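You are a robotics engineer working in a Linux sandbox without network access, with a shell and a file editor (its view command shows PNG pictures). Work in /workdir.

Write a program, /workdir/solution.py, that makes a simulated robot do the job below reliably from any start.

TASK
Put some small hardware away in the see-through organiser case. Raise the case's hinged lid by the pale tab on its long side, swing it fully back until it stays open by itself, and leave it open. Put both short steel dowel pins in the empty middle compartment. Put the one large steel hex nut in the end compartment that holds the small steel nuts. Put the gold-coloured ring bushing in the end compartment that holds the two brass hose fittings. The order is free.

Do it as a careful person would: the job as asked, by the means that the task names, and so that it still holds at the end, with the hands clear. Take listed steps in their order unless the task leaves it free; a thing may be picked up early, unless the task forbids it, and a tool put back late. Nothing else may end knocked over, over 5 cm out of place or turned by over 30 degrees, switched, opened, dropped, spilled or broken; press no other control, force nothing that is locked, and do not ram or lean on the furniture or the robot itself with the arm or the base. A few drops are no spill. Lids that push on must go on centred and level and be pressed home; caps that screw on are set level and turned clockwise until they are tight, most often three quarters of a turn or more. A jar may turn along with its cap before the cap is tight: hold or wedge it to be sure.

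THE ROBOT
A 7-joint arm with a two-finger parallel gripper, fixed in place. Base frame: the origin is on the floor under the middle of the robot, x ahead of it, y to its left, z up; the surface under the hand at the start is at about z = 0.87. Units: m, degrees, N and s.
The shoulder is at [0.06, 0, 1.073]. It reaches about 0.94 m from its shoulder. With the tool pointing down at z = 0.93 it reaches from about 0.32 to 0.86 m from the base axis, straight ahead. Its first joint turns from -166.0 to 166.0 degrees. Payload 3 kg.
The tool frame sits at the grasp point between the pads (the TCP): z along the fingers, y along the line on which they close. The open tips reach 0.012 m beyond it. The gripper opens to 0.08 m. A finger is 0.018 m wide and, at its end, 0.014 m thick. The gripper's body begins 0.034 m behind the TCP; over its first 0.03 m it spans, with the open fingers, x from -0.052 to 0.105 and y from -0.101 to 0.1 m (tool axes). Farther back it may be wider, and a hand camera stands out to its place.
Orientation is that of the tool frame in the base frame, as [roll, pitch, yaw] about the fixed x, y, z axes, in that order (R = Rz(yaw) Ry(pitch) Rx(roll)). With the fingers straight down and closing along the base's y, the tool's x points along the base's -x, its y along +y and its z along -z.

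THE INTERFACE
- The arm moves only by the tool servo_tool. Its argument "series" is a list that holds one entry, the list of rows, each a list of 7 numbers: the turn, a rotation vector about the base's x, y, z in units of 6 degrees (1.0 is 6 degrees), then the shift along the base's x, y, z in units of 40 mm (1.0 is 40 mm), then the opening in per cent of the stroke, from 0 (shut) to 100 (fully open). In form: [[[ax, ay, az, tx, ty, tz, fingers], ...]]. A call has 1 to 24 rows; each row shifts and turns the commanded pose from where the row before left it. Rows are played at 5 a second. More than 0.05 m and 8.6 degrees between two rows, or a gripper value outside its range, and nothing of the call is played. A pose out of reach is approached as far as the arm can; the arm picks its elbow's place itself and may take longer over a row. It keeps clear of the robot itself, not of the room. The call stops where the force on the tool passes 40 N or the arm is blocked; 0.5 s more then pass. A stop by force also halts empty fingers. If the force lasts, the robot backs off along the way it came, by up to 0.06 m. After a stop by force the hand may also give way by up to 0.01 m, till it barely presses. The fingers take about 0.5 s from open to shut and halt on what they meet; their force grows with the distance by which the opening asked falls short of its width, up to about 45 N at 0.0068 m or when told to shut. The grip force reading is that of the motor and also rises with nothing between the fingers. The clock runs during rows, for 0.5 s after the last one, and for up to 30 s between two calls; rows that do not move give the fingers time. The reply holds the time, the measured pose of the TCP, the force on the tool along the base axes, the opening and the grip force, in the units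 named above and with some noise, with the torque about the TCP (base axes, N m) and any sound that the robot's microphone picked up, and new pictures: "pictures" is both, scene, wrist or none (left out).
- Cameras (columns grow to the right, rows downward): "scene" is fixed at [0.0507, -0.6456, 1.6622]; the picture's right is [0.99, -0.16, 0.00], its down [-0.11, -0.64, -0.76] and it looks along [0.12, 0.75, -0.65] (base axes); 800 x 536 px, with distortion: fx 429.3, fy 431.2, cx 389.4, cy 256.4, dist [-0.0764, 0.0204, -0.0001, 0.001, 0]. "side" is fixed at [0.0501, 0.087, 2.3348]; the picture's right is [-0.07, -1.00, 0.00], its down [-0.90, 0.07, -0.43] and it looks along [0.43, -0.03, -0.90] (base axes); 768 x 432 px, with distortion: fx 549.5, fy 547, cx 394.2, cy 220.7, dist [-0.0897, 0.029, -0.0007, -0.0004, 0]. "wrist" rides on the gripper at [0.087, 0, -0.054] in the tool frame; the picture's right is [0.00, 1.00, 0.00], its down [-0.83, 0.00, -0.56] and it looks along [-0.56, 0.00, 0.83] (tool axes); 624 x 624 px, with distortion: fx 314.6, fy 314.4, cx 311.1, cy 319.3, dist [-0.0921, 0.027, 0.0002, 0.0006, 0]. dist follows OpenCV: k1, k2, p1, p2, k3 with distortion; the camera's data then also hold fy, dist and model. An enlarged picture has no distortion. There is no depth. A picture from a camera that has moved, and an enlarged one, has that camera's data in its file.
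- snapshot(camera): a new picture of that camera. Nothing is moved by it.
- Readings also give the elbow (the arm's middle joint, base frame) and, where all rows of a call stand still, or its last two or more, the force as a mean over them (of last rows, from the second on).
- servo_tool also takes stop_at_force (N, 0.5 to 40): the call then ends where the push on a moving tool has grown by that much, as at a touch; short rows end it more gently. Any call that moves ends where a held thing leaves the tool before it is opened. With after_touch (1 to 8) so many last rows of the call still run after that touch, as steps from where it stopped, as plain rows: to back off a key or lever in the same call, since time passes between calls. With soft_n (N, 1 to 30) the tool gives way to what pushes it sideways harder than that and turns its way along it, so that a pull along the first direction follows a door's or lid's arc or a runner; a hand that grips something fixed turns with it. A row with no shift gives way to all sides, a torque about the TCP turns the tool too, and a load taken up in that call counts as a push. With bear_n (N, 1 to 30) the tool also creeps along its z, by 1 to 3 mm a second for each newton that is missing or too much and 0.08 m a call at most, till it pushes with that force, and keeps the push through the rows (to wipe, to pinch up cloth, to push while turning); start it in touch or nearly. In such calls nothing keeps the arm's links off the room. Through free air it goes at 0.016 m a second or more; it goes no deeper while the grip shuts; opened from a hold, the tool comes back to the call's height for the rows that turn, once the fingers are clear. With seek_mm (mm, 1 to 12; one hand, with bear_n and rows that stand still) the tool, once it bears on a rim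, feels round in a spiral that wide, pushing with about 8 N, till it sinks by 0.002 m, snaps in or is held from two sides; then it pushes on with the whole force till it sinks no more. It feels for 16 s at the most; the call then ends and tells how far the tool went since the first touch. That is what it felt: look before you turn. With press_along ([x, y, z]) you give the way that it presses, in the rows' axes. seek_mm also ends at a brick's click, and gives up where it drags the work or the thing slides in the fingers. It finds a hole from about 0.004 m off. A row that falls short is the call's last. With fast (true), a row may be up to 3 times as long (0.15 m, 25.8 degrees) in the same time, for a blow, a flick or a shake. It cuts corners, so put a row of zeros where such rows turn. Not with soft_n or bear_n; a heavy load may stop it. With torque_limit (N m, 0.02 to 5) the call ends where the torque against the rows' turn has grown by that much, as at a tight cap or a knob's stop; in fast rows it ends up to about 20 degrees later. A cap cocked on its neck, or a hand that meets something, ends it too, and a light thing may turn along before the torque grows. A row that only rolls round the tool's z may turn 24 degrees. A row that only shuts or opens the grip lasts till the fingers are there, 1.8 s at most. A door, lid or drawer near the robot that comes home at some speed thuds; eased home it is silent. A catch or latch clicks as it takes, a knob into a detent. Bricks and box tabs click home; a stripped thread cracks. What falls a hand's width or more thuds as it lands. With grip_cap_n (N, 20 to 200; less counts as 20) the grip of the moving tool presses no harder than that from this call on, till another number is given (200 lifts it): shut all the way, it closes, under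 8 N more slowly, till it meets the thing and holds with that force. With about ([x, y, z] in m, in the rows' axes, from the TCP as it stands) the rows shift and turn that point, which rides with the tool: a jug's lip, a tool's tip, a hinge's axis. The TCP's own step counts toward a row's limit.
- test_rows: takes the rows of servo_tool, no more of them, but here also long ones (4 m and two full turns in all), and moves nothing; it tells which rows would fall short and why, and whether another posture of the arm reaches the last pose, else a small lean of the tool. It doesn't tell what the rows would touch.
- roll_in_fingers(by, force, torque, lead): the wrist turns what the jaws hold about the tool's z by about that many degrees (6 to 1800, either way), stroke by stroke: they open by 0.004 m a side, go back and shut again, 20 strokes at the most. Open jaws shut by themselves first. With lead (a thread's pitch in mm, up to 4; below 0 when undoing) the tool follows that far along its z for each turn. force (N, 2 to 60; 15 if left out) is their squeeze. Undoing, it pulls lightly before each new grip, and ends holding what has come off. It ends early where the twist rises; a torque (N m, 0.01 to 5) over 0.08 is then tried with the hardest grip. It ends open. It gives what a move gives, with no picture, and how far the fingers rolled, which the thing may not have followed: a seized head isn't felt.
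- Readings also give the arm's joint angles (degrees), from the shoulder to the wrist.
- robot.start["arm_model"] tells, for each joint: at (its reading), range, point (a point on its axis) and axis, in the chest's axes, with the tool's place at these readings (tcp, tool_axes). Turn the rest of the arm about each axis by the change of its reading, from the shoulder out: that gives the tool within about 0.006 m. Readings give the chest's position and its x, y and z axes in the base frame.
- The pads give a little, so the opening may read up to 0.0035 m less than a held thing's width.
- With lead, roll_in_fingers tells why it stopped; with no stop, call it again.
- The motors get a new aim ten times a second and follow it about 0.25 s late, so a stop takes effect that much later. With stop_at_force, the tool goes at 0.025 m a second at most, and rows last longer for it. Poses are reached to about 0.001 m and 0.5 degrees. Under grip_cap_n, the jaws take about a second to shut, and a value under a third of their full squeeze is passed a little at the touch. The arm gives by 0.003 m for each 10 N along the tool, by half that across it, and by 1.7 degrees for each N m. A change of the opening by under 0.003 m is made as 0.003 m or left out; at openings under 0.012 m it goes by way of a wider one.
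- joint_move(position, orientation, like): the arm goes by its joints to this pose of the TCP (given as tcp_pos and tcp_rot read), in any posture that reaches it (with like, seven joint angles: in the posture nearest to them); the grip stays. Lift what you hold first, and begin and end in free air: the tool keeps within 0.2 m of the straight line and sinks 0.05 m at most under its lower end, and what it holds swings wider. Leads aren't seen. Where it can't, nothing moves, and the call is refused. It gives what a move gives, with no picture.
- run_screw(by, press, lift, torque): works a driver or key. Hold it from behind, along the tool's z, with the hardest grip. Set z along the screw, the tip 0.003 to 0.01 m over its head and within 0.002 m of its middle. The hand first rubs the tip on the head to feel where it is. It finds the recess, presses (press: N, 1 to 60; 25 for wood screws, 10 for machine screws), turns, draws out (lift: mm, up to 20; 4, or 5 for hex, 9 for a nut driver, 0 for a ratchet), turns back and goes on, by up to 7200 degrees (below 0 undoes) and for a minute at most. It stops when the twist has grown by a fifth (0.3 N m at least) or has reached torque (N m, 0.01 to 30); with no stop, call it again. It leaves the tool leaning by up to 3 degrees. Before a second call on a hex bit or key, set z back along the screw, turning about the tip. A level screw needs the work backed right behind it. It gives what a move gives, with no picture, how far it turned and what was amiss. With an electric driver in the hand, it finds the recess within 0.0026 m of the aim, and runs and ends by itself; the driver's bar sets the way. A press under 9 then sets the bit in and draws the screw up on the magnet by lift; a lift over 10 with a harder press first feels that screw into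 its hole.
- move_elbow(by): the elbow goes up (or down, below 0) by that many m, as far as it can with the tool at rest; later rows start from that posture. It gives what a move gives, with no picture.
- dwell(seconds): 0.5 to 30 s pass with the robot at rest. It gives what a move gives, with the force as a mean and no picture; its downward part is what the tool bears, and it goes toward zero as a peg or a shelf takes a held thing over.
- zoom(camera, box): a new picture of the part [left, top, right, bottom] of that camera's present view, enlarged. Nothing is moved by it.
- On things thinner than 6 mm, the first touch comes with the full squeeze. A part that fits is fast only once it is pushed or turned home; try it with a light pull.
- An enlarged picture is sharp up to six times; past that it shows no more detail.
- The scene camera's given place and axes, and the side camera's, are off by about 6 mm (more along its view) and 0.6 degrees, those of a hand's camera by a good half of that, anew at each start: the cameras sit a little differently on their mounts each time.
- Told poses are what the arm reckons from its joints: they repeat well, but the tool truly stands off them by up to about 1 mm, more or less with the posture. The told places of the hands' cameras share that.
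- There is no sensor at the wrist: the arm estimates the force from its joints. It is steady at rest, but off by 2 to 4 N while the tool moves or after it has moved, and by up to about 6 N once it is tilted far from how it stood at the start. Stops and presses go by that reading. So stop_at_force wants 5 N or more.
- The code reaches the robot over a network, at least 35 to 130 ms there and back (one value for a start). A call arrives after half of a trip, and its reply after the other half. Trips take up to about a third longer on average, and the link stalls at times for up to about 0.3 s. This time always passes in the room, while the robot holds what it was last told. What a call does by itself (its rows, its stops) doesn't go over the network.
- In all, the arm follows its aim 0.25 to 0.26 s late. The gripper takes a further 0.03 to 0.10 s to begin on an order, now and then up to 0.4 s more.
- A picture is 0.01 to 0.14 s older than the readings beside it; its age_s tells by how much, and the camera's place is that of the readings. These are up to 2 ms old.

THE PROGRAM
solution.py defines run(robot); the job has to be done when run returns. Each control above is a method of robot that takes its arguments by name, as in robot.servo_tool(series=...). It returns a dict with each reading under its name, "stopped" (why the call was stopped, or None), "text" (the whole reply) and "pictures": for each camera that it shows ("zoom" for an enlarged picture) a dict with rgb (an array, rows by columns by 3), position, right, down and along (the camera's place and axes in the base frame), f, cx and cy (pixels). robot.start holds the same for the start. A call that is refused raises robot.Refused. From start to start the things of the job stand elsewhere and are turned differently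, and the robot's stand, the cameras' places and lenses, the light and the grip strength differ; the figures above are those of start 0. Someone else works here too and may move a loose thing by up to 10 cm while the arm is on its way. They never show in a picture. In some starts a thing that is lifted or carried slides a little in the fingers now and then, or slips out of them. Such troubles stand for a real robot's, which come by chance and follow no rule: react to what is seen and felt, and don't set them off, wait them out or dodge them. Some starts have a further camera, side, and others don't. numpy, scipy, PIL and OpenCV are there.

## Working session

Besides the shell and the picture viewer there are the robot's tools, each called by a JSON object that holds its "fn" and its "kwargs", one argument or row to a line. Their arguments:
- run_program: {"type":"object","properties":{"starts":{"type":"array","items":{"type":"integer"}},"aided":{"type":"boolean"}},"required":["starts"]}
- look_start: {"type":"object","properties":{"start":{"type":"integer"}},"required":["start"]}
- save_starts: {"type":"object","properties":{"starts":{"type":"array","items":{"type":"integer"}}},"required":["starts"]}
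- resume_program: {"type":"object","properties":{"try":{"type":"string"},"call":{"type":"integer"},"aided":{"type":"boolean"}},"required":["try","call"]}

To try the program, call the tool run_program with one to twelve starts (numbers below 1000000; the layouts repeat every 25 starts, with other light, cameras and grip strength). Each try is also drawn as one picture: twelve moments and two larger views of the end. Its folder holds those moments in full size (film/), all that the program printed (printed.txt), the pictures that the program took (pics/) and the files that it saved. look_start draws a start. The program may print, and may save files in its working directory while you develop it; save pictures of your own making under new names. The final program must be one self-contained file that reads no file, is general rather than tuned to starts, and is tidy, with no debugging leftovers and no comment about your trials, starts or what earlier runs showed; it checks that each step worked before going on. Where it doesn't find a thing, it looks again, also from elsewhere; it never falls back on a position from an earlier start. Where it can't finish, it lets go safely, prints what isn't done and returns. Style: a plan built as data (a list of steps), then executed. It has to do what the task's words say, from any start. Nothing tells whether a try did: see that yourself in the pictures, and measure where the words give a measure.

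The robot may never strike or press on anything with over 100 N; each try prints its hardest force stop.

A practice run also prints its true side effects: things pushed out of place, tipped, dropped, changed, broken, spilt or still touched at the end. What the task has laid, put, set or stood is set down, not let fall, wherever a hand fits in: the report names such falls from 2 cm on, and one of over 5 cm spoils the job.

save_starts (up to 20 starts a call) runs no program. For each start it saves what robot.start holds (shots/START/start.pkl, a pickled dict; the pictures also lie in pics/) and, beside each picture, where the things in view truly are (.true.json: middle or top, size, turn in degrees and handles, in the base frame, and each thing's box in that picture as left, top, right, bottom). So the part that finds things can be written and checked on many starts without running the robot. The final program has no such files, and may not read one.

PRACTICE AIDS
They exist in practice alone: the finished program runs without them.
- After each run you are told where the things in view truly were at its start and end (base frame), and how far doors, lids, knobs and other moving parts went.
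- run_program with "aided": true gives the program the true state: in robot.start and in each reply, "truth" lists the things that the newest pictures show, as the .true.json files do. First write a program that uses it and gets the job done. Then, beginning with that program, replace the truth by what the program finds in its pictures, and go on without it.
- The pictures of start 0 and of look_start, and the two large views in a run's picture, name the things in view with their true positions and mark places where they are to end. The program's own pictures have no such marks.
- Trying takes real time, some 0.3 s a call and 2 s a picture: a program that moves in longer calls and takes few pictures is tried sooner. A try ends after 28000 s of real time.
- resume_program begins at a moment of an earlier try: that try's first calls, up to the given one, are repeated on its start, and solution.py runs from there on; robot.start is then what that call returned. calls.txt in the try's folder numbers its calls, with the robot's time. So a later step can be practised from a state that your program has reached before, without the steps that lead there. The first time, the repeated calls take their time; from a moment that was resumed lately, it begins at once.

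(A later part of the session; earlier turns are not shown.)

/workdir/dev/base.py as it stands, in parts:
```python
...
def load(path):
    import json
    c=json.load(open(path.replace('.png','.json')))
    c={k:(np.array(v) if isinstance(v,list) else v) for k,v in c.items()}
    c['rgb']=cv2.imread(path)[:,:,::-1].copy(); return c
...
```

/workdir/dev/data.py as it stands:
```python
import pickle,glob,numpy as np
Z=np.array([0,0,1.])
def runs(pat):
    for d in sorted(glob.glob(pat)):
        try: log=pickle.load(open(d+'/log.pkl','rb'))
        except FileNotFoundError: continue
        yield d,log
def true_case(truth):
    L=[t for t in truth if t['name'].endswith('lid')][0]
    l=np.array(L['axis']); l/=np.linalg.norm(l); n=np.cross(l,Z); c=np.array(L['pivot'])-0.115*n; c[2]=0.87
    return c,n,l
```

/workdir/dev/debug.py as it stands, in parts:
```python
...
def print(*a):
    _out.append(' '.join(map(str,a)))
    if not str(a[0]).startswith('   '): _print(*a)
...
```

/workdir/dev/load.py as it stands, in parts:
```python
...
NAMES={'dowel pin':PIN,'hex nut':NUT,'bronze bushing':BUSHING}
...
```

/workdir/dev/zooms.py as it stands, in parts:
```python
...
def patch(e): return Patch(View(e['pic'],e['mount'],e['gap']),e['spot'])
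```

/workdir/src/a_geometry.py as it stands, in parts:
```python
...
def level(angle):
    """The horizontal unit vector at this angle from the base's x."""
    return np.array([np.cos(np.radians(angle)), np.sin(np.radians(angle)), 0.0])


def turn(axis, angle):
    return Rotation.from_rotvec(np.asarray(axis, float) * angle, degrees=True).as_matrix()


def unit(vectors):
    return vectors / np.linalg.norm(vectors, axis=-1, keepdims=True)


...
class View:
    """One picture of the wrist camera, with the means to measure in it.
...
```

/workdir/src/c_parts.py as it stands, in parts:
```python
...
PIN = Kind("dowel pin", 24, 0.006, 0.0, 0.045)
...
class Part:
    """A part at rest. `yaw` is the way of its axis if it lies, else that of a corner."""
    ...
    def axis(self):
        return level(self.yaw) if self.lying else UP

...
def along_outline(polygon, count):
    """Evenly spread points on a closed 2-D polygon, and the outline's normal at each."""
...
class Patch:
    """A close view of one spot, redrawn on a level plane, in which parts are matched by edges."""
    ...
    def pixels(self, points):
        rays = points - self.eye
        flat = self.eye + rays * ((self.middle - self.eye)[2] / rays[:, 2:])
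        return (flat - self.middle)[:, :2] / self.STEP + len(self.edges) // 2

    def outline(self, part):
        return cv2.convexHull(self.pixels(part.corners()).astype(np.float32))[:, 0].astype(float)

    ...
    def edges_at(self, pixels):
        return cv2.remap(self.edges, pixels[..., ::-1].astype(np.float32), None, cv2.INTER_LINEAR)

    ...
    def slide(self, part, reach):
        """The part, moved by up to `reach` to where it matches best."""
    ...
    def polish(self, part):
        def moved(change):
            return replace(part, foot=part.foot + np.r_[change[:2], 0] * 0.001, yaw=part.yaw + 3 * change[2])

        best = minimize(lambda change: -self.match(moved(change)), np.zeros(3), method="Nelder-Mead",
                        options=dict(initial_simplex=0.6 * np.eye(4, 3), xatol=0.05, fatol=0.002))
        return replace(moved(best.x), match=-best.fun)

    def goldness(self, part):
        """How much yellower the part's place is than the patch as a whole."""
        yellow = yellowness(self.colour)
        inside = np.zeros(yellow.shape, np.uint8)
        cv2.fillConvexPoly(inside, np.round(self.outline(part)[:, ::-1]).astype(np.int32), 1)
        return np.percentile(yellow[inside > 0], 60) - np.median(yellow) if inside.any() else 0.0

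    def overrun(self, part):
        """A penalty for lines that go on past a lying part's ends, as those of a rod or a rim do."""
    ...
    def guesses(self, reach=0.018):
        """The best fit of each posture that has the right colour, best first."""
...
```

```bash
cd /workdir; grep -n "0.31[0-9] 0.[78]\|0.32[0-9] 0.[78]\|grasps\|test\|PLAY" runs/013_start55/debug.txt | cut -c1-220 | head -40; ls runs/013_start55/pics | grep wrist.png | head -60 | tr '\n' ' '
```

```text
5:   test 17 every row is in reach
12:   grasps 56 at [-0.184  0.17 ] r 0.40 ['spin -27 lean 0 open 0.046 w 0.028 str 0.316']
24:   grasps 101 at [-0.193  0.455] r 0.57 ['spin 85 lean -10 open 0.037 w 0.019 str 0.479']
34:   guess [0.321 0.81 ] d0.67 [('dow', 1, 0.3), ('hex', 1, 0.04), ('hex', 0, -0.04)] ('[0.316 0.806]', 49)
40:   grasps 115 at [0.002 0.323] r 0.64 ['spin 144 lean 20 open 0.064 w 0.045 str 0.494']
50:   guess [0.316 0.806] d0.31 [('dow', 1, 0.28), ('hex', 1, 0.03), ('hex', 0, 0.03)] ('[0.317 0.806]', 48)
51:   guess [0.315 0.804] d0.31 [('dow', 1, 0.27), ('hex', 1, 0.05), ('hex', 0, -0.01)] ('[0.316 0.805]', 47)
54:   guess [0.299 0.755] d0.27 [('dow', 1, 0.07), ('hex', 0, 0.04), ('hex', 1, -0.05)] ('[0.311 0.748]', 135)
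56:   guess [0.316 0.805] d0.31 [('dow', 1, 0.27), ('hex', 1, 0.03), ('hex', 0, 0.02)] ('[0.317 0.806]', 49)
57:   guess [0.316 0.805] d0.31 [('dow', 1, 0.27), ('hex', 0, 0.02), ('hex', 1, 0.02)] ('[0.317 0.806]', 48)
60:   guess [0.298 0.756] d0.27 [('dow', 1, 0.08), ('hex', 0, 0.05), ('hex', 1, -0.04)] ('[0.311 0.747]', 135)
62:   guess [0.317 0.806] d0.31 [('dow', 1, 0.29), ('hex', 1, 0.04), ('hex', 0, 0.02)] ('[0.316 0.806]', 48)
63:   guess [0.316 0.805] d0.31 [('dow', 1, 0.27), ('hex', 1, 0.02), ('hex', 0, 0.01)] ('[0.317 0.807]', 48)
66:   guess [0.301 0.755] d0.27 [('dow', 1, 0.1), ('hex', 0, 0.02), ('hex', 1, -0.03)] ('[0.311 0.748]', 135)
68:   guess [0.317 0.807] d0.31 [('dow', 1, 0.27), ('hex', 1, 0.04), ('hex', 0, 0.01)] ('[0.317 0.807]', 48)
69:   guess [0.316 0.805] d0.31 [('dow', 1, 0.27), ('hex', 1, 0.03), ('hex', 0, 0.02)] ('[0.317 0.807]', 48)
73:   guess [0.297 0.758] d0.27 [('dow', 1, 0.09), ('hex', 0, 0.03), ('hex', 1, -0.02)] ('[0.311 0.748]', 135)
79:   guess [0.302 0.757] d0.63 [('dow', 1, 0.06), ('hex', 0, -0.02), ('hex', 1, -0.05)] ('[0.315 0.751]', 145)
82:   guess [0.317 0.807] d0.31 [('dow', 1, 0.28), ('hex', 1, 0.02), ('hex', 0, 0.01)] ('[0.317 0.807]', 49)
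83:   guess [0.316 0.805] d0.30 [('dow', 1, 0.29), ('hex', 1, 0.03), ('hex', 0, -0.01)] ('[0.316 0.806]', 48)
86:   guess [0.3   0.756] d0.27 [('dow', 1, 0.08), ('hex', 0, 0.02), ('hex', 1, -0.04)] ('[0.312 0.747]', 135)
88:   guess [0.316 0.806] d0.31 [('dow', 1, 0.28), ('hex', 1, 0.02), ('hex', 0, 0.01)] ('[0.317 0.806]', 49)
89:   guess [0.316 0.805] d0.31 [('dow', 1, 0.27), ('hex', 1, 0.03), ('hex', 0, 0.01)] ('[0.317 0.806]', 48)
92:   guess [0.299 0.757] d0.27 [('dow', 1, 0.09), ('hex', 0, 0.02), ('hex', 1, -0.03)] ('[0.312 0.747]', 135)
94:   guess [0.317 0.806] d0.31 [('dow', 1, 0.26), ('hex', 1, 0.04), ('hex', 0, 0.02)] ('[0.316 0.805]', 48)
95:   guess [0.316 0.805] d0.31 [('dow', 1, 0.28), ('hex', 1, 0.03), ('hex', 0, -0.0)] ('[0.317 0.806]', 49)
98:   guess [0.302 0.755] d0.27 [('dow', 1, 0.09), ('hex', 0, 0.03), ('hex', 1, -0.04)] ('[0.312 0.747]', 135)
100:   guess [0.317 0.806] d0.31 [('dow', 1, 0.3), ('hex', 1, 0.05), ('hex', 0, 0.0)] ('[0.317 0.807]', 48)
101:   guess [0.316 0.805] d0.31 [('dow', 1, 0.3), ('hex', 1, 0.05), ('hex', 0, 0.01)] ('[0.318 0.807]', 48)
110:   guess [0.318 0.807] d0.31 [('dow', 1, 0.28), ('hex', 1, 0.03), ('hex', 0, -0.0)] ('[0.317 0.807]', 48)
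111:   guess [0.316 0.805] d0.31 [('dow', 1, 0.25), ('hex', 1, 0.03), ('hex', 0, 0.02)] ('[0.317 0.806]', 50)
113:   guess [0.3   0.757] d0.27 [('dow', 1, 0.09), ('hex', 0, 0.07), ('hex', 1, -0.04)] ('[0.311 0.748]', 135)
116:   guess [0.317 0.806] d0.31 [('dow', 1, 0.29), ('hex', 1, 0.06), ('hex', 0, 0.02)] ('[0.317 0.807]', 48)
117:   guess [0.316 0.804] d0.30 [('dow', 1, 0.28), ('hex', 1, 0.02), ('hex', 0, 0.01)] ('[0.316 0.806]', 48)
121:   guess [0.301 0.755] d0.27 [('dow', 1, 0.08), ('hex', 0, 0.06), ('hex', 1, -0.02)] ('[0.311 0.748]', 135)
122:   guess [0.316 0.806] d0.31 [('dow', 1, 0.28), ('hex', 1, 0.03), ('hex', 0, 0.01)] ('[0.317 0.807]', 48)
123:   guess [0.316 0.805] d0.31 [('dow', 1, 0.3), ('hex', 1, 0.04), ('hex', 0, 0.0)] ('[0.318 0.807]', 48)
124:   guess [0.318 0.807] d0.31 [('dow', 1, 0.27), ('hex', 1, 0.05), ('hex', 0, 0.01)] ('[0.317 0.806]', 49)
125:   guess [0.317 0.805] d0.31 [('dow', 1, 0.26), ('hex', 1, 0.04), ('hex', 0, -0.01)] ('[0.317 0.807]', 48)
129:   guess [0.298 0.758] d0.27 [('dow', 1, 0.1), ('hex', 0, 0.05), ('hex', 1, -0.09)] ('[0.312 0.747]', 135)
000_wrist.png 002_wrist.png 005_wrist.png 008_wrist.png 010_wrist.png 013_wrist.png 016_wrist.png 019_wrist.png 035_wrist.png 037_wrist.png 039_wrist.png 042_wrist.png 046_wrist.png 052_wrist.png 075_wrist.png 079_wrist.png 082_wrist.png 085_wrist.png 092_wrist.png 115_wrist.png 118_wrist.png 120_wrist.png 128_wrist.png 135_wrist.png 157_wrist.png 161_wrist.png 163_wrist.png 172_wrist.png 180_wrist.png 189_wrist.png 198_wrist.png 208_wrist.png 217_wrist.png 226_wrist.png 234_wrist.png 239_wrist.png 249_wrist.png 258_wrist.png 266_wrist.png 271_wrist.png 279_wrist.png 290_wrist.png 298_wrist.png 307_wrist.png 315_wrist.png 324_wrist.png 334_wrist.png 343_wrist.png 347_wrist.png 355_wrist.png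 364_wrist.png 374_wrist.png 383_wrist.png 391_wrist.png 399_wrist.png 408_wrist.png 418_wrist.png 427_wrist.png 435_wrist.png 443_wrist.png 
```

View /workdir/runs/013_start55/film.png

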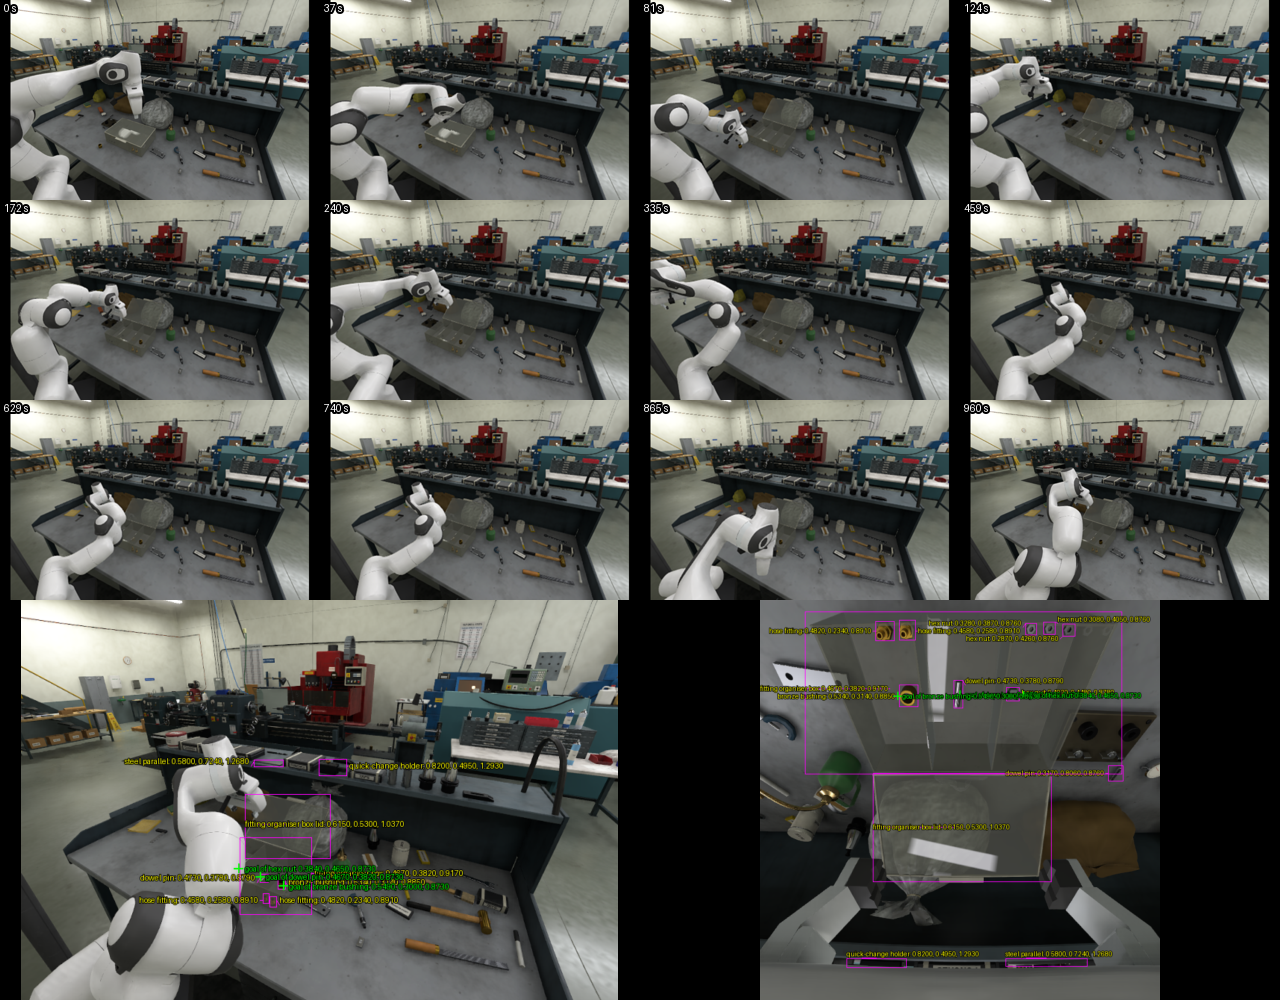

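```bash
cd /workdir; cat dev/zooms.py dev/load.py; cat /tmp/t10.py /tmp/t11.py; sed -n 28,50p runs/013_start55/debug.txt | cut -c1-200
```

```text
exec(open('/workdir/dev/load.py').read())
def labelled(pats=('runs/011_*','runs/012_*')):
    out=[]
    for pat in pats:
      for d in sorted(glob.glob(pat)):
        for i,e in enumerate(pickle.load(open(d+'/zooms.pkl','rb'))):
            T=[t for t in e['truth'] or [] if t['name'] in NAMES and t['size'][0]>0.02 and np.linalg.norm((np.array(t['centre'])-e['spot'])[:2])<0.021]
            e['t']=min(T,key=lambda t:np.linalg.norm((np.array(t['centre'])-e['spot'])[:2])) if T else None
            e['id']=d[5:]+':%d'%i; e['d']=np.linalg.norm(e['eye']-e['spot']); e['pic']['rgb']=e['pic']['rgb'].astype(np.uint8); out.append(e)
    return out
def patch(e): return Patch(View(e['pic'],e['mount'],e['gap']),e['spot'])
import glob,time
for f in sorted(glob.glob('/workdir/src/[a-c]_*.py')): exec(open(f).read())
exec(open('/workdir/dev/data.py').read())
np.set_printoptions(precision=1,suppress=True,linewidth=200)
NAMES={'dowel pin':PIN,'hex nut':NUT,'bronze bushing':BUSHING}
def true_parts(log):
    out=[]
    for e in log:
        for t in e['truth']:
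            if t['name'] in NAMES and t['foot_top_z'][0]<0.872 and not any(np.linalg.norm(np.array(t['centre'])-o['centre'])<0.01 for o in out): out.append(t)
    return out
exec(open('dev/zooms.py').read())
import sys
D=labelled(); half=int(sys.argv[1]); R=[]
for e in D[half::2]:
    G=patch(e).guesses(); R.append((e['id'],e['d'],e['t'] and e['t']['name'],e['t'] and e['t']['centre'],[(g.kind.name,g.lying,g.match,g.centre) for g in G]))
pickle.dump(R,open('/tmp/r%d.pkl'%half,'wb'))
import pickle,numpy as np
R=pickle.load(open('/tmp/r0.pkl','rb'))+pickle.load(open('/tmp/r1.pkl','rb'))
N={'dowel pin':('dowel pin',True),'hex nut':('hex nut',False),'bronze bushing':('ring bushing',False)}
for near in (True,False):
    S=[r for r in R if (r[1]<0.37)==near]; print('near' if near else 'far')
    for n,k in N.items():
        m=[([g for g in r[4] if g[:2]==k]+[(0,0,0,np.zeros(3))])[0] for r in S if r[2]==n]; c=[r[3] for r in S if r[2]==n]
        err=[np.linalg.norm((g[3]-x)[:2])*1000 for g,x in zip(m,c) if g[2]>0]
        print('  +',n,len(m),np.round(sorted(g[2] for g in m if g[2]>0)[:5],2),'median %.2f'%np.median([g[2] for g in m]),'none',sum(g[2]==0 for g in m),'err',np.round(np.percentile(err,[50,90,100]),1))
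    for k in list(N.values())+[('hex nut',True),('ring bushing',True)]:
        m=sorted([(round(float(g[2]),2),r[0][4:],(r[2] or '')[:3]) for r in S if N.get(r[2])!=k for g in r[4] if g[:2]==k],reverse=True)
        print('  -',k,m[:4])
   grip 0.000 -> 0.0185 40.1
   grip 0.000 -> 0.0185 39.9
   feel True z 0.8910 goal 0.8860 F [0.1, 0.3, 1.1] t 163.3
   grip 0.000 -> 0.0185 39.8
   guess [0.399 0.45 ] d0.27 [('hex', 0, 0.63), ('hex', 1, 0.22), ('dow', 1, 0.05)] ('[0.402 0.447]', 15)
   follow ('[ 0.519 -0.364  0.   ]', '0.0', 'lid 143.1', 'share 0.96')
   guess [0.321 0.81 ] d0.67 [('dow', 1, 0.3), ('hex', 1, 0.04), ('hex', 0, -0.04)] ('[0.316 0.806]', 49)
   guess [0.336 0.56 ] d0.54 [('dow', 1, 0.08), ('hex', 0, 0.07), ('hex', 1, 0.03)] ('[0.354 0.559]', 45)
   guess [0.087 0.287] d0.47 [('dow', 1, 0.16), ('hex', 1, 0.02), ('hex', 0, -0.02)] ('[0.104 0.276]', 138)
   guess [-0.044  0.838] d0.68 [('dow', 1, 0.03), ('hex', 0, 0.02), ('hex', 1, -0.05)] ('[-0.026  0.839]', 60)
   guess [0.237 0.606] d0.53 [('dow', 1, 0.41), ('hex', 1, 0.06), ('hex', 0, -0.02)] ('[0.24  0.611]', 119)
   guess [0.24  0.611] d0.26 [('dow', 1, 0.46), ('hex', 1, 0.07), ('hex', 0, -0.01)] ('[0.24  0.611]', 119)
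   grasps 115 at [0.002 0.323] r 0.64 ['spin 144 lean 20 open 0.064 w 0.045 str 0.494']
   guess [0.24  0.611] d0.15 [('dow', 1, 0.64), ('hex', 1, 0.04), ('hex', 0, -0.05)] ('[0.241 0.61 ]', 118)
   feel True z 0.8846 goal 0.8804 F [0.8, -0.2, 1.1] t 208.7
   grip 0.000 -> 0.0445 40.2
   grip 0.000 -> 0.0445 40.1
   grip 0.000 -> 0.0445 39.6
   feel True z 0.8892 goal 0.8843 F [-0.5, 0.4, 2.2] t 227.4
   grip 0.000 -> 0.0445 39.7
   guess [0.482 0.366] d0.27 [('dow', 1, 0.66), ('hex', 1, 0.13), ('hex', 0, -0.0)] ('[0.474 0.378]', 38)
   follow ('[ 0.928 -0.227  0.   ]', '-0.0', 'lid 143.1', 'share 0.99')
   guess [0.316 0.806] d0.31 [('dow', 1, 0.28), ('hex', 1, 0.03), ('hex', 0, 0.03)] ('[0.317 0.806]', 48)
```

```bash
cd /workdir; cat > /tmp/v1.py <<'EOF'
exec(open('dev/zooms.py').read())
D=pickle.load(open('runs/013_start55/zooms.pkl','rb'))
sel=[e for e in D if np.linalg.norm(e['spot'][:2]-[0.317,0.806])<0.01][:3]+[e for e in D if np.linalg.norm(e['spot'][:2]-[0.24,0.611])<0.01][:3]
T=[]
for e in sel:
    P=patch(e); g=P.guesses()[0]
    im=np.clip((np.exp(P.colour)-8)*1.5,0,255).astype(np.uint8)[80:-80,80:-80].copy()
    ed=np.clip(P.edges[...,2]*255,0,255).astype(np.uint8)[80:-80,80:-80]; ed=np.dstack([ed]*3)
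    o=(P.outline(g)[:,::-1]-80).round().astype(np.int32); cv2.polylines(ed,[o],True,(255,0,0),1)
    print(round(g.match,2),round(P.overrun(g),2),e['pic']['rgb'].shape)
    T.append(np.vstack([im,ed]))
from PIL import Image
Image.fromarray(np.hstack(T[:5])).save('/tmp/v1.png')
EOF
python3 /tmp/v1.py
```

```text
0.3 0.0 (624, 624, 3)
0.28 0.0 (624, 624, 3)
0.27 0.0 (624, 624, 3)
0.41 0.0 (624, 624, 3)
0.46 0.0 (624, 624, 3)
0.64 0.0 (624, 624, 3)
```

View /tmp/v1.png

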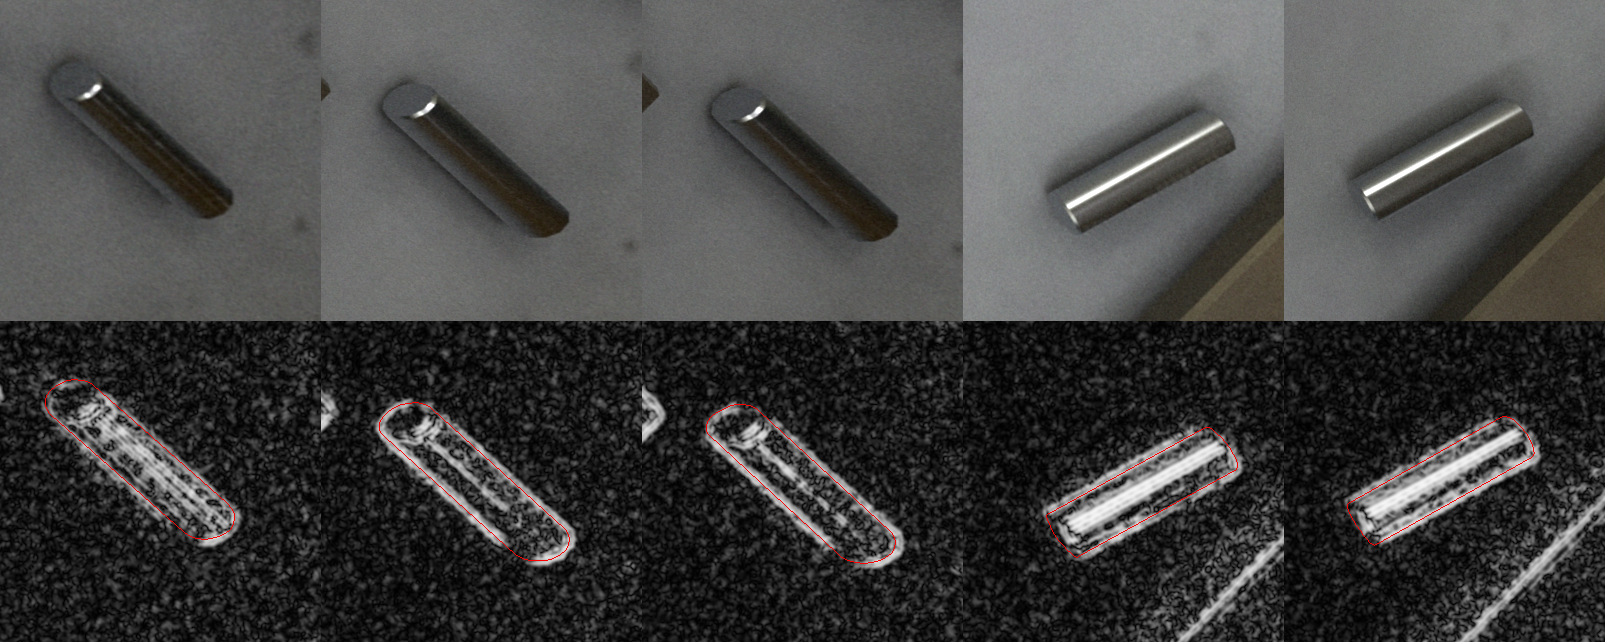

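```bash
cd /workdir; cat dev/data.py | head -30; ls shots/5 shots/5/pics; python3 - <<'EOF'
import json,glob
for L in range(15):
    P=[]
    for f in glob.glob(f'shots/{L}/pics/*.true.json'):
        d=json.load(open(f)); d=d if isinstance(d,list) else d.get('things',d)
        for t in d:
            if t['name'] in('dowel pin','hex nut','bronze bushing') and t['size'][0]>0.02 and (t['name'],t['centre']) not in P: P.append((t['name'],t['centre']))
    print(L,len(P),[(n[:3],c[:2]) for n,c in P])
EOF
```

```text
import pickle,glob,numpy as np
Z=np.array([0,0,1.])
def runs(pat):
    for d in sorted(glob.glob(pat)):
        try: log=pickle.load(open(d+'/log.pkl','rb'))
        except FileNotFoundError: continue
        yield d,log
def true_case(truth):
    L=[t for t in truth if t['name'].endswith('lid')][0]
    l=np.array(L['axis']); l/=np.linalg.norm(l); n=np.cross(l,Z); c=np.array(L['pivot'])-0.115*n; c[2]=0.87
    return c,n,l
shots/5:
pics
start.pkl

shots/5/pics:
000_scene.json
000_scene.png
000_scene.true.json
000_side.json
000_side.png
000_side.true.json
000_wrist.json
000_wrist.png
000_wrist.true.json
0 4 [('dow', [0.458, 0.273]), ('dow', [0.607, 0.473]), ('hex', [0.396, 0.08]), ('bro', [0.476, 0.394])]
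1 4 [('dow', [0.069, 0.82]), ('dow', [0.098, 0.875]), ('hex', [0.158, 0.488]), ('bro', [0.235, 0.401])]
2 4 [('dow', [0.042, 0.704]), ('dow', [0.115, 0.841]), ('hex', [0.063, 0.779]), ('bro', [0.262, 0.537])]
3 4 [('dow', [0.422, -0.039]), ('dow', [0.897, -0.074]), ('hex', [0.488, -0.148]), ('bro', [0.494, 0.003])]
4 4 [('dow', [0.385, 0.448]), ('dow', [0.58, 0.516]), ('hex', [0.435, 0.585]), ('bro', [0.493, 0.223])]
5 4 [('dow', [0.24, 0.611]), ('dow', [0.317, 0.806]), ('hex', [0.009, 0.566]), ('bro', [0.216, 0.372])]
6 4 [('dow', [0.569, 0.011]), ('dow', [0.892, -0.034]), ('hex', [0.735, 0.039]), ('bro', [0.387, -0.046])]
7 4 [('dow', [0.122, 0.738]), ('dow', [0.084, 0.882]), ('hex', [0.126, 0.518]), ('bro', [0.011, 0.545])]
8 4 [('dow', [0.536, -0.105]), ('dow', [0.8, -0.112]), ('hex', [0.562, -0.029]), ('bro', [0.52, -0.218])]
9 4 [('dow', [0.504, 0.439]), ('dow', [0.7, 0.628]), ('hex', [0.524, 0.343]), ('bro', [0.397, 0.327])]
10 4 [('dow', [0.525, 0.211]), ('dow', [0.563, 0.514]), ('hex', [0.552, 0.313]), ('bro', [0.62, 0.352])]
11 4 [('dow', [0.625, -0.177]), ('dow', [0.925, -0.027]), ('hex', [0.709, -0.037]), ('bro', [0.482, -0.158])]
12 4 [('dow', [0.397, 0.487]), ('dow', [0.712, 0.543]), ('hex', [0.724, 0.364]), ('bro', [0.442, 0.369])]
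13 4 [('dow', [0.441, 0.239]), ('dow', [0.655, 0.355]), ('hex', [0.641, 0.311]), ('bro', [0.496, 0.293])]
14 4 [('dow', [0.661, -0.241]), ('dow', [0.788, -0.241]), ('hex', [0.652, -0.17]), ('bro', [0.52, -0.308])]
```

```bash
cd /workdir; cat > dev/zooms.py <<'EOF'
exec(open('/workdir/dev/load.py').read())
import json
def layout_truth(L):
    P=[]
    for f in glob.glob(f'/workdir/shots/{L}/pics/*.true.json'):
        d=json.load(open(f)); P+=d if isinstance(d,list) else d['things']
    return P
def labelled(pats=('runs/01[1-9]_*','runs/0[2-9]?_*')):
    out=[]
    for pat in pats:
      for d in sorted(glob.glob(pat)):
        try: Z=pickle.load(open(d+'/zooms.pkl','rb'))
        except FileNotFoundError: continue
        LT=layout_truth(int(d.split('start')[1])%25); kept=[]
        for i,e in enumerate(Z):
            if any(np.linalg.norm(e['eye']-o['eye'])<0.02 and np.linalg.norm(e['spot']-o['spot'])<0.02 for o in kept): continue
            if e['truth'] is None:
                if e['spot'][2]>0.8715 or not LT: continue
                e['truth']=LT
            T=[t for t in e['truth'] or [] if t['name'] in NAMES and t['size'][0]>0.02 and np.linalg.norm((np.array(t['centre'])-e['spot'])[:2])<0.021]
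            e['t']=min(T,key=lambda t:np.linalg.norm((np.array(t['centre'])-e['spot'])[:2])) if T else None
            e['id']=d[5:]+':%d'%i; e['d']=np.linalg.norm(e['eye']-e['spot']); e['pic']['rgb']=e['pic']['rgb'].astype(np.uint8); out.append(e); kept.append(e)
    return out
def patch(e): return Patch(View(e['pic'],e['mount'],e['gap']),e['spot'])
EOF
cat > /tmp/t12.py <<'EOF'
exec(open('dev/zooms.py').read())
import sys
D=labelled(); half=int(sys.argv[1]); R=[]
def line_score(P,pts,nrm):
    a,b=nrm.T; w=np.column_stack([a*a-b*b,2*a*b,0*b]); return (P.edges_at(pts[None])[0]*w).sum(1)
for e in D[half::2]:
    P=patch(e)
    tries=[P.slide(Part(PIN,P.spot,y,True),0.018) for y in range(0,180,5)]
    g=max((P.polish(x) for x in sorted(tries,key=lambda p:-p.match)[:2]),key=lambda p:p.match)
    pts,nrm=along_outline(P.outline(g),60); o=line_score(P,pts,nrm); endish=np.abs(nrm@g.axis[:2])>0.5
    calm=np.mean([P.edges_at((pts+nrm*a/P.STEP)[None])[0][:,2] for a in (0.002,0.004)])
    facing=unit(P.eye-g.centre)@g.axis
    ring=line_score(P,*along_outline(P.pixels(g.ring(PIN.radius,np.sign(facing))),40)).mean()
    run,aside=np.linspace(-0.021,0.021,12)[:,None],level(g.yaw+90); up=unit(np.cross(g.axis,np.cross(P.eye-g.centre,g.axis)))
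    st=[line_score(P,P.pixels(g.centre+PIN.radius*turn(g.axis,a)@up+run*g.axis),np.tile(aside[:2],(12,1))).mean() for a in (-40,-13,13,40)]
    R.append(dict(id=e['id'],d=e['d'],t=e['t'] and e['t']['name'],m=g.match,over=P.overrun(g),o=o.mean(),ends=o[endish].mean(),calm=calm,facing=abs(facing),ring=ring,st=np.mean(st),stmax=max(st),gold=P.goldness(g),bg=np.median(P.edges[...,2])))
pickle.dump(R,open('/tmp/p%d.pkl'%half,'wb'))
EOF
time (python3 /tmp/t12.py 0 & python3 /tmp/t12.py 1; wait)
cat > /tmp/t13.py <<'EOF'
import pickle,numpy as np
R=pickle.load(open('/tmp/p0.pkl','rb'))+pickle.load(open('/tmp/p1.pkl','rb'))
def show(r): print(' ',r['id'][4:].ljust(14),(r['t'] or '')[:3].ljust(3),' '.join('%s %.2f'%(k,r[k]) for k in ('d','m','over','o','ends','calm','facing','ring','st','stmax','bg')))
R=[r for r in R if r['gold']<0.35]
for near in (1,0):
    S=[r for r in R if (r['d']<0.37)==near]
    pos=sorted([r for r in S if r['t']=='dowel pin'],key=lambda r:r['m']-r['over']); neg=sorted([r for r in S if r['t']!='dowel pin'],key=lambda r:-r['m']+r['over'])
    print('near',near,len(pos),len(neg))
    for r in pos[:7]: show(r)
    print()
    for r in neg[:7]: show(r)
EOF
python3 /tmp/t13.py
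```

```text
near 1 62 122
  start55:16     dow d 0.31 m 0.28 over 0.00 o 0.61 ends 0.58 calm 0.13 facing 0.67 ring 0.40 st 0.07 stmax 0.12 bg 0.09
  start27:39     dow d 0.30 m 0.41 over 0.00 o 0.56 ends 0.51 calm 0.18 facing 0.14 ring 0.51 st 0.50 stmax 0.81 bg 0.08
  start5:9       dow d 0.30 m 0.41 over 0.00 o 0.81 ends 0.73 calm 0.20 facing 0.66 ring 0.58 st 0.24 stmax 0.50 bg 0.09
  start3:17      dow d 0.16 m 0.42 over 0.00 o 0.41 ends 0.36 calm 0.13 facing 0.29 ring 0.17 st 0.64 stmax 0.74 bg 0.06
  start2:13      dow d 0.31 m 0.42 over 0.00 o 0.62 ends 0.56 calm 0.22 facing 0.15 ring 0.50 st 0.52 stmax 0.86 bg 0.08
  start3:11      dow d 0.15 m 0.43 over 0.00 o 0.55 ends 0.53 calm 0.18 facing 0.02 ring 0.12 st 0.57 stmax 0.78 bg 0.09
  start64:13     dow d 0.15 m 0.44 over 0.00 o 0.57 ends 0.55 calm 0.15 facing 0.71 ring 0.47 st 0.52 stmax 0.89 bg 0.09

  start58:19         d 0.27 m 0.35 over 0.00 o 0.70 ends 0.33 calm 0.29 facing 0.29 ring -0.05 st 0.36 stmax 0.84 bg 0.09
  start58:11         d 0.26 m 0.25 over 0.02 o 0.45 ends -0.08 calm 0.14 facing 0.24 ring -0.14 st 0.23 stmax 0.42 bg 0.04
  start34:25         d 0.34 m 0.30 over 0.13 o 0.57 ends 0.22 calm 0.30 facing 0.43 ring -0.28 st 0.44 stmax 0.65 bg 0.10
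  start58:12         d 0.25 m 0.31 over 0.14 o 0.50 ends -0.28 calm 0.35 facing 0.20 ring -0.48 st 0.61 stmax 0.95 bg 0.04
  start55:226        d 0.33 m 0.21 over 0.05 o 0.26 ends -0.21 calm 0.11 facing 0.06 ring -0.25 st 0.32 stmax 0.69 bg 0.03
  start58:15         d 0.24 m 0.21 over 0.05 o 0.26 ends -0.04 calm 0.16 facing 0.04 ring 0.01 st 0.39 stmax 0.73 bg 0.07
  start34:27         d 0.26 m 0.20 over 0.06 o 0.29 ends -0.11 calm 0.13 facing 0.21 ring -0.21 st 0.30 stmax 0.83 bg 0.09
near 0 29 163
  start55:8      dow d 0.67 m 0.30 over 0.00 o 0.45 ends 0.39 calm 0.15 facing 0.68 ring 0.23 st 0.34 stmax 0.50 bg 0.11
  start3:15      dow d 0.66 m 0.38 over 0.00 o 0.36 ends 0.38 calm 0.16 facing 0.72 ring 0.18 st 0.66 stmax 0.89 bg 0.11
  start2:8       dow d 0.58 m 0.41 over 0.00 o 0.61 ends 0.45 calm 0.19 facing 0.32 ring 0.24 st 0.44 stmax 0.64 bg 0.10
  start2:12      dow d 0.66 m 0.41 over 0.00 o 0.58 ends 0.35 calm 0.18 facing 0.20 ring 0.33 st 0.49 stmax 0.84 bg 0.11
  start55:12     dow d 0.53 m 0.41 over 0.00 o 0.55 ends 0.29 calm 0.17 facing 0.29 ring 0.15 st 0.50 stmax 0.90 bg 0.10
  start1:8       dow d 0.69 m 0.43 over 0.00 o 0.67 ends 0.49 calm 0.25 facing 0.33 ring 0.30 st 0.52 stmax 0.73 bg 0.11
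  start27:3      dow d 0.66 m 0.45 over 0.00 o 0.59 ends 0.45 calm 0.16 facing 0.06 ring 0.36 st 0.52 stmax 0.91 bg 0.11

  start38:22         d 0.71 m 0.42 over 0.13 o 0.56 ends -0.16 calm 0.20 facing 0.50 ring -0.15 st 0.57 stmax 0.75 bg 0.09
  start34:17         d 0.71 m 0.38 over 0.12 o 0.60 ends 0.25 calm 0.16 facing 0.55 ring -0.08 st 0.35 stmax 0.70 bg 0.06
  start58:4          d 0.50 m 0.24 over 0.00 o 0.56 ends 0.31 calm 0.26 facing 0.18 ring -0.03 st 0.25 stmax 0.77 bg 0.04
  start27:17         d 0.65 m 0.22 over 0.00 o 0.40 ends 0.27 calm 0.20 facing 0.64 ring -0.04 st 0.31 stmax 0.64 bg 0.11
  start55:96         d 0.74 m 0.22 over 0.00 o 0.37 ends 0.07 calm 0.16 facing 0.60 ring 0.19 st 0.28 stmax 0.50 bg 0.09
  start27:19         d 0.68 m 0.33 over 0.12 o 0.58 ends 0.29 calm 0.20 facing 0.41 ring -0.17 st 0.34 stmax 0.44 bg 0.11
  start55:284        d 0.42 m 0.28 over 0.07 o 0.55 ends -0.08 calm 0.15 facing 0.49 ring -0.01 st 0.17 stmax 0.42 bg 0.03
real	3m31.840s
user	6m57.369s
sys	0m2.696s
```

```bash
cd /workdir; grep -n "guess\|grasps" runs/013_start58/debug.txt | cut -c1-170; cat > /tmp/v2.py <<'EOF'
exec(open('dev/zooms.py').read())
import sys
from PIL import Image
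T=[]
for a in sys.argv[1:]:
    run,i=a.split(':'); e=pickle.load(open(glob.glob('runs/*'+run+'/zooms.pkl')[-1],'rb'))[int(i)]
    P=patch(e); G=P.guesses()
    im=np.clip((np.exp(P.colour)-8)*1.4,0,255).astype(np.uint8)[60:-60,60:-60].copy()
    ed=np.clip(P.edges[...,2]*255,0,255).astype(np.uint8)[60:-60,60:-60]; ed=np.dstack([ed]*3)
    if G:
        g=G[0]; o=(P.outline(g)[:,::-1]-60).round().astype(np.int32); cv2.polylines(ed,[o],True,(255,0,0),1); cv2.putText(im,'%s %s %.2f'%(a,g.kind.name[:3],g.match),(3,14),0,0.5,(255,255,0),1)
    T.append(cv2.resize(np.vstack([im,ed]),None,fx=0.75,fy=0.75,interpolation=cv2.INTER_AREA))
Image.fromarray(np.hstack(T)).save('/tmp/v1.png')
EOF
python3 /tmp/v2.py start58:4 start58:19 start58:11 start58:12 start38:22
```

```text
13:   guess [ 0.522 -0.219] d0.50 [('rin', 0, 0.68), ('rin', 1, 0.22), ('dow', 1, -0.02)] ('[ 0.521 -0.219]', 3)
14:   guess [ 0.521 -0.219] d0.26 [('rin', 0, 0.66), ('rin', 1, 0.2)] ('[ 0.521 -0.218]', 5)
15:   grasps 215 at [0.023 0.475] r 0.51 ['spin 125 lean 0 open 0.046 w 0.028 str 0.423']
16:   guess [ 0.521 -0.218] d0.15 [('rin', 0, 0.69), ('rin', 1, 0.19)] ('[ 0.52  -0.218]', -3)
23:   guess [ 0.073 -0.635] d0.27 [('rin', 0, 0.65), ('rin', 1, 0.21), ('dow', 1, 0.01)] ('[ 0.074 -0.635]', -5)
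25:   guess [0.362 0.124] d0.50 [('dow', 1, 0.24), ('hex', 1, 0.14), ('hex', 0, 0.02)] ('[0.355 0.115]', 49)
26:   guess [ 0.563 -0.03 ] d0.48 [('hex', 0, 0.47), ('hex', 1, 0.12), ('dow', 1, -0.03)] ('[ 0.563 -0.03 ]', 45)
27:   guess [ 0.563 -0.03 ] d0.26 [('hex', 0, 0.47), ('hex', 1, 0.06), ('dow', 1, -0.01)] ('[ 0.562 -0.03 ]', 46)
28:   grasps 105 at [-0.081  0.638] r 0.50 ['spin -11 lean 0 open 0.037 w 0.019 str 0.416']
29:   guess [ 0.562 -0.03 ] d0.14 [('hex', 0, 0.45), ('hex', 1, 0.04), ('dow', 1, -0.05)] ('[ 0.563 -0.03 ]', 46)
36:   guess [ 0.268 -0.441] d0.27 [('hex', 0, 0.7), ('hex', 1, 0.25), ('dow', 1, -0.03)] ('[ 0.27  -0.441]', 44)
38:   guess [0.355 0.115] d0.25 [('hex', 1, 0.13), ('hex', 0, -0.01), ('dow', 1, -0.13)] ('[0.36  0.133]', 134)
39:   guess [0.374 0.144] d0.26 [('hex', 1, 0.11), ('dow', 1, 0.04), ('hex', 0, -0.03)] ('[0.361 0.133]', 133)
40:   guess [0.21  0.158] d0.26 [('dow', 1, 0.23), ('hex', 0, 0.07), ('hex', 1, 0.07)] ('[0.213 0.144]', 91)
41:   guess [0.271 0.042] d0.25 [('dow', 1, 0.17), ('hex', 1, 0.12), ('hex', 0, -0.03)] ('[0.269 0.034]', 44)
42:   guess [0.28 0.17] d0.26 [('dow', 1, 0.08), ('hex', 1, 0.07), ('hex', 0, 0.0)] ('[0.267 0.161]', 48)
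43:   guess [0.48  0.241] d0.35 [('hex', 1, 0.11), ('dow', 1, 0.08), ('hex', 0, -0.01)] ('[0.497 0.244]', 151)
44:   guess [0.213 0.144] d0.24 [('dow', 1, 0.16), ('hex', 1, 0.07), ('hex', 0, 0.02)] ('[0.195 0.154]', 90)
45:   guess [0.384 0.212] d0.29 [('hex', 1, 0.12), ('hex', 0, -0.01), ('dow', 1, -0.08)] ('[0.401 0.231]', 112)
46:   guess [0.114 0.284] d0.30 [('dow', 1, 0.13), ('hex', 1, 0.08), ('hex', 0, -0.01)] ('[0.114 0.299]', 125)
47:   guess [0.15  0.223] d0.26 [('dow', 1, 0.14), ('hex', 1, 0.12), ('hex', 0, 0.02)] ('[0.14  0.238]', 115)
48:   guess [0.368 0.158] d0.27 [('dow', 1, 0.35), ('hex', 1, 0.18), ('hex', 0, 0.02)] ('[0.356 0.175]', 136)
49:   guess [0.356 0.175] d0.26 [('hex', 1, -0.02), ('hex', 0, -0.02), ('dow', 1, -0.09)] ('[0.351 0.159]', 122)
50:   guess [0.402 0.186] d0.28 [('hex', 1, 0.08), ('dow', 1, 0.04), ('hex', 0, -0.05)] ('[0.417 0.201]', 142)
51:   guess [0.37  0.166] d0.27 [('hex', 0, 0.07), ('hex', 1, 0.04), ('dow', 1, -0.2)] ('[0.368 0.153]', 49)
52:   guess [0.156 0.222] d0.29 [('hex', 1, 0.16), ('hex', 0, 0.02), ('dow', 1, -0.1)] ('[0.159 0.214]', 15)
53:   guess [0.556 0.328] d0.43 [('hex', 1, 0.38), ('dow', 1, 0.06), ('hex', 0, 0.01)] ('[0.562 0.33 ]', 147)
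54:   guess [0.498 0.264] d0.36 [('hex', 1, 0.17), ('dow', 1, 0.08), ('hex', 0, 0.01)] ('[0.494 0.248]', 144)
55:   guess [0.362 0.124] d0.50 [('hex', 1, 0.16), ('dow', 1, 0.12), ('hex', 0, 0.05)] ('[0.364 0.125]', 134)
56:   guess [ 0.532 -0.104] d0.48 [('dow', 1, 0.6), ('hex', 1, 0.14), ('hex', 0, -0.04)] ('[ 0.536 -0.105]', 17)
57:   guess [ 0.536 -0.105] d0.26 [('dow', 1, 0.54), ('hex', 1, 0.12), ('hex', 0, -0.06)] ('[ 0.536 -0.105]', 17)
58:   grasps 126 at [-0.047  0.566] r 0.49 ['spin 19 lean 10 open 0.038 w 0.012 str 0.441']
59:   guess [ 0.536 -0.105] d0.14 [('dow', 1, 0.5), ('hex', 1, 0.1), ('hex', 0, -0.03)] ('[ 0.537 -0.105]', 14)
66:   guess [ 0.185 -0.522] d0.27 [('dow', 1, 0.66), ('hex', 1, 0.08), ('hex', 0, -0.05)] ('[ 0.189 -0.521]', 45)
68:   guess [0.363 0.125] d0.50 [('dow', 1, 0.19), ('hex', 1, 0.17), ('hex', 0, 0.05)] ('[0.356 0.117]', 50)
69:   guess [ 0.782 -0.105] d0.58 [('dow', 1, 0.53), ('hex', 1, 0.11), ('hex', 0, -0.02)] ('[ 0.802 -0.113]', 157)
70:   guess [ 0.802 -0.113] d0.25 [('dow', 1, 0.58), ('hex', 1, 0.11), ('hex', 0, -0.04)] ('[ 0.802 -0.112]', 158)
71:   grasps 96 at [0.147 0.748] r 0.75 ['spin 176 lean 0 open 0.038 w 0.012 str 0.659']
72:   guess [ 0.802 -0.112] d0.14 [('dow', 1, 0.52), ('hex', 1, 0.23), ('hex', 0, -0.05)] ('[ 0.799 -0.113]', 157)
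79:   guess [ 0.185 -0.522] d0.27 [('dow', 1, 0.66), ('hex', 1, 0.09), ('hex', 0, -0.06)] ('[ 0.189 -0.521]', 45)
80:   guess [ 0.156 -0.552] d0.27 [('dow', 1, 0.59), ('hex', 0, -0.01), ('hex', 1, -0.03)] ('[ 0.152 -0.558]', 45)
```

View /tmp/v1.png

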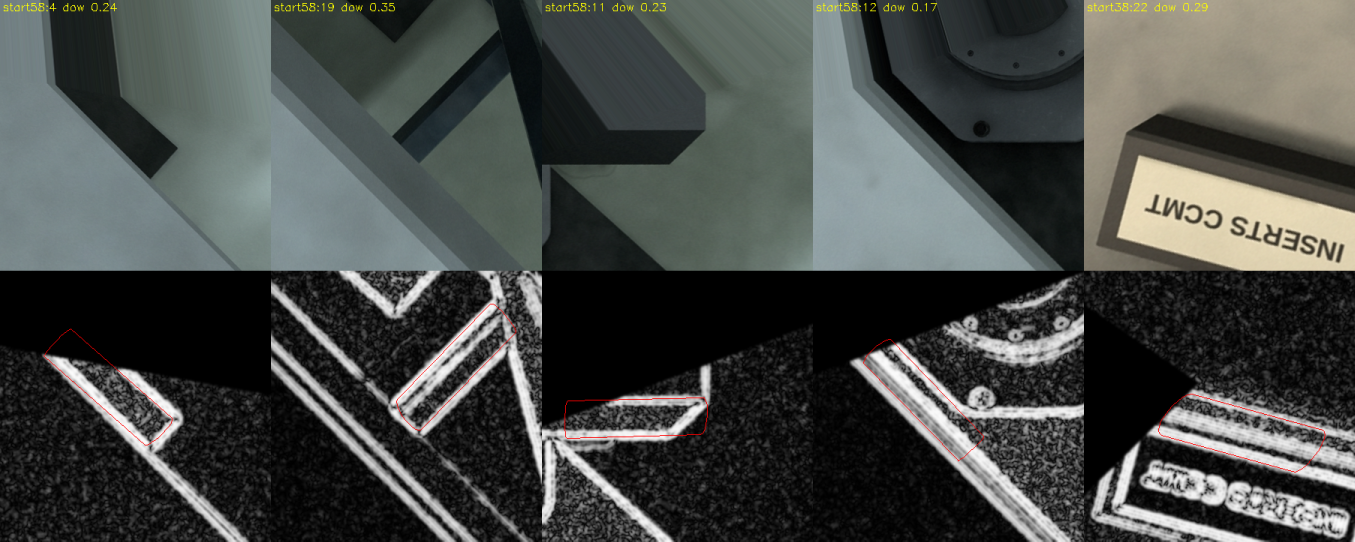

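```bash
cd /workdir; cat > /tmp/t14.py <<'EOF'
import pickle,numpy as np,itertools
R=pickle.load(open('/tmp/p0.pkl','rb'))+pickle.load(open('/tmp/p1.pkl','rb'))
R=[r for r in R if r['gold']<0.35]
pos=np.array([r['t']=='dowel pin' for r in R]); near=np.array([r['d']<0.37 for r in R])
F=np.array([[r[k] for k in('o','ends','ring','st','calm','over')] for r in R])
out=[]
for e,ri,st,c in itertools.product((0,15,30),(0,20,40),(12,24,36,48),(0.5,0.7,1.0)):
    s=F[:,:4]@[60,e,ri,st]/(60+e+ri+st)-c*F[:,4]-F[:,5]
    a,b,c2,d=np.sort(s[pos&near])[:3],np.sort(s[~pos&near])[-3:],np.sort(s[pos&~near])[:3],np.sort(s[~pos&~near])[-3:]
    out.append((a[0]-b[-1]+c2[0]-d[-1],(e,ri,st,c),a.round(2),b.round(2),c2.round(2),d.round(2)))
out.sort(key=lambda x:-x[0])
for o in out[:8]+[o for o in out if o[1][0]==0 and o[1][3]==0.7][:5]: print('%.2f'%o[0],*o[1:])
EOF
python3 /tmp/t14.py
```

```text
0.20 (30, 40, 48, 0.7) [0.32 0.32 0.33] [0.1  0.11 0.18] [0.26 0.29 0.29] [0.14 0.15 0.2 ]
0.19 (0, 40, 48, 1.0) [0.25 0.26 0.26] [0.06 0.06 0.1 ] [0.21 0.25 0.26] [0.12 0.13 0.16]
0.19 (15, 40, 48, 0.7) [0.31 0.32 0.32] [0.1  0.11 0.18] [0.25 0.3  0.3 ] [0.15 0.16 0.19]
0.19 (30, 40, 48, 0.5) [0.34 0.35 0.36] [0.14 0.15 0.23] [0.29 0.32 0.33] [0.18 0.18 0.21]
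0.18 (15, 40, 48, 1.0) [0.25 0.27 0.27] [0.05 0.05 0.1 ] [0.21 0.25 0.25] [0.11 0.12 0.18]
0.18 (30, 20, 48, 1.0) [0.27 0.28 0.31] [0.05 0.06 0.15] [0.23 0.27 0.27] [0.1  0.1  0.17]
0.18 (15, 20, 36, 0.7) [0.33 0.34 0.36] [0.12 0.12 0.25] [0.27 0.31 0.33] [0.17 0.17 0.18]
0.18 (15, 20, 48, 1.0) [0.27 0.29 0.31] [0.05 0.08 0.16] [0.23 0.28 0.28] [0.1  0.12 0.16]
0.18 (0, 40, 36, 0.7) [0.3  0.31 0.31] [0.11 0.11 0.19] [0.25 0.28 0.3 ] [0.17 0.18 0.19]
0.17 (0, 40, 48, 0.7) [0.29 0.31 0.33] [0.11 0.11 0.19] [0.25 0.3  0.31] [0.16 0.18 0.18]
0.15 (0, 40, 24, 0.7) [0.29 0.29 0.31] [0.12 0.12 0.19] [0.25 0.25 0.29] [0.17 0.18 0.2 ]
0.13 (0, 20, 24, 0.7) [0.33 0.34 0.35] [0.12 0.17 0.28] [0.28 0.28 0.34] [0.18 0.19 0.2 ]
0.12 (0, 20, 36, 0.7) [0.31 0.35 0.35] [0.11 0.16 0.26] [0.27 0.31 0.35] [0.17 0.18 0.2 ]
```

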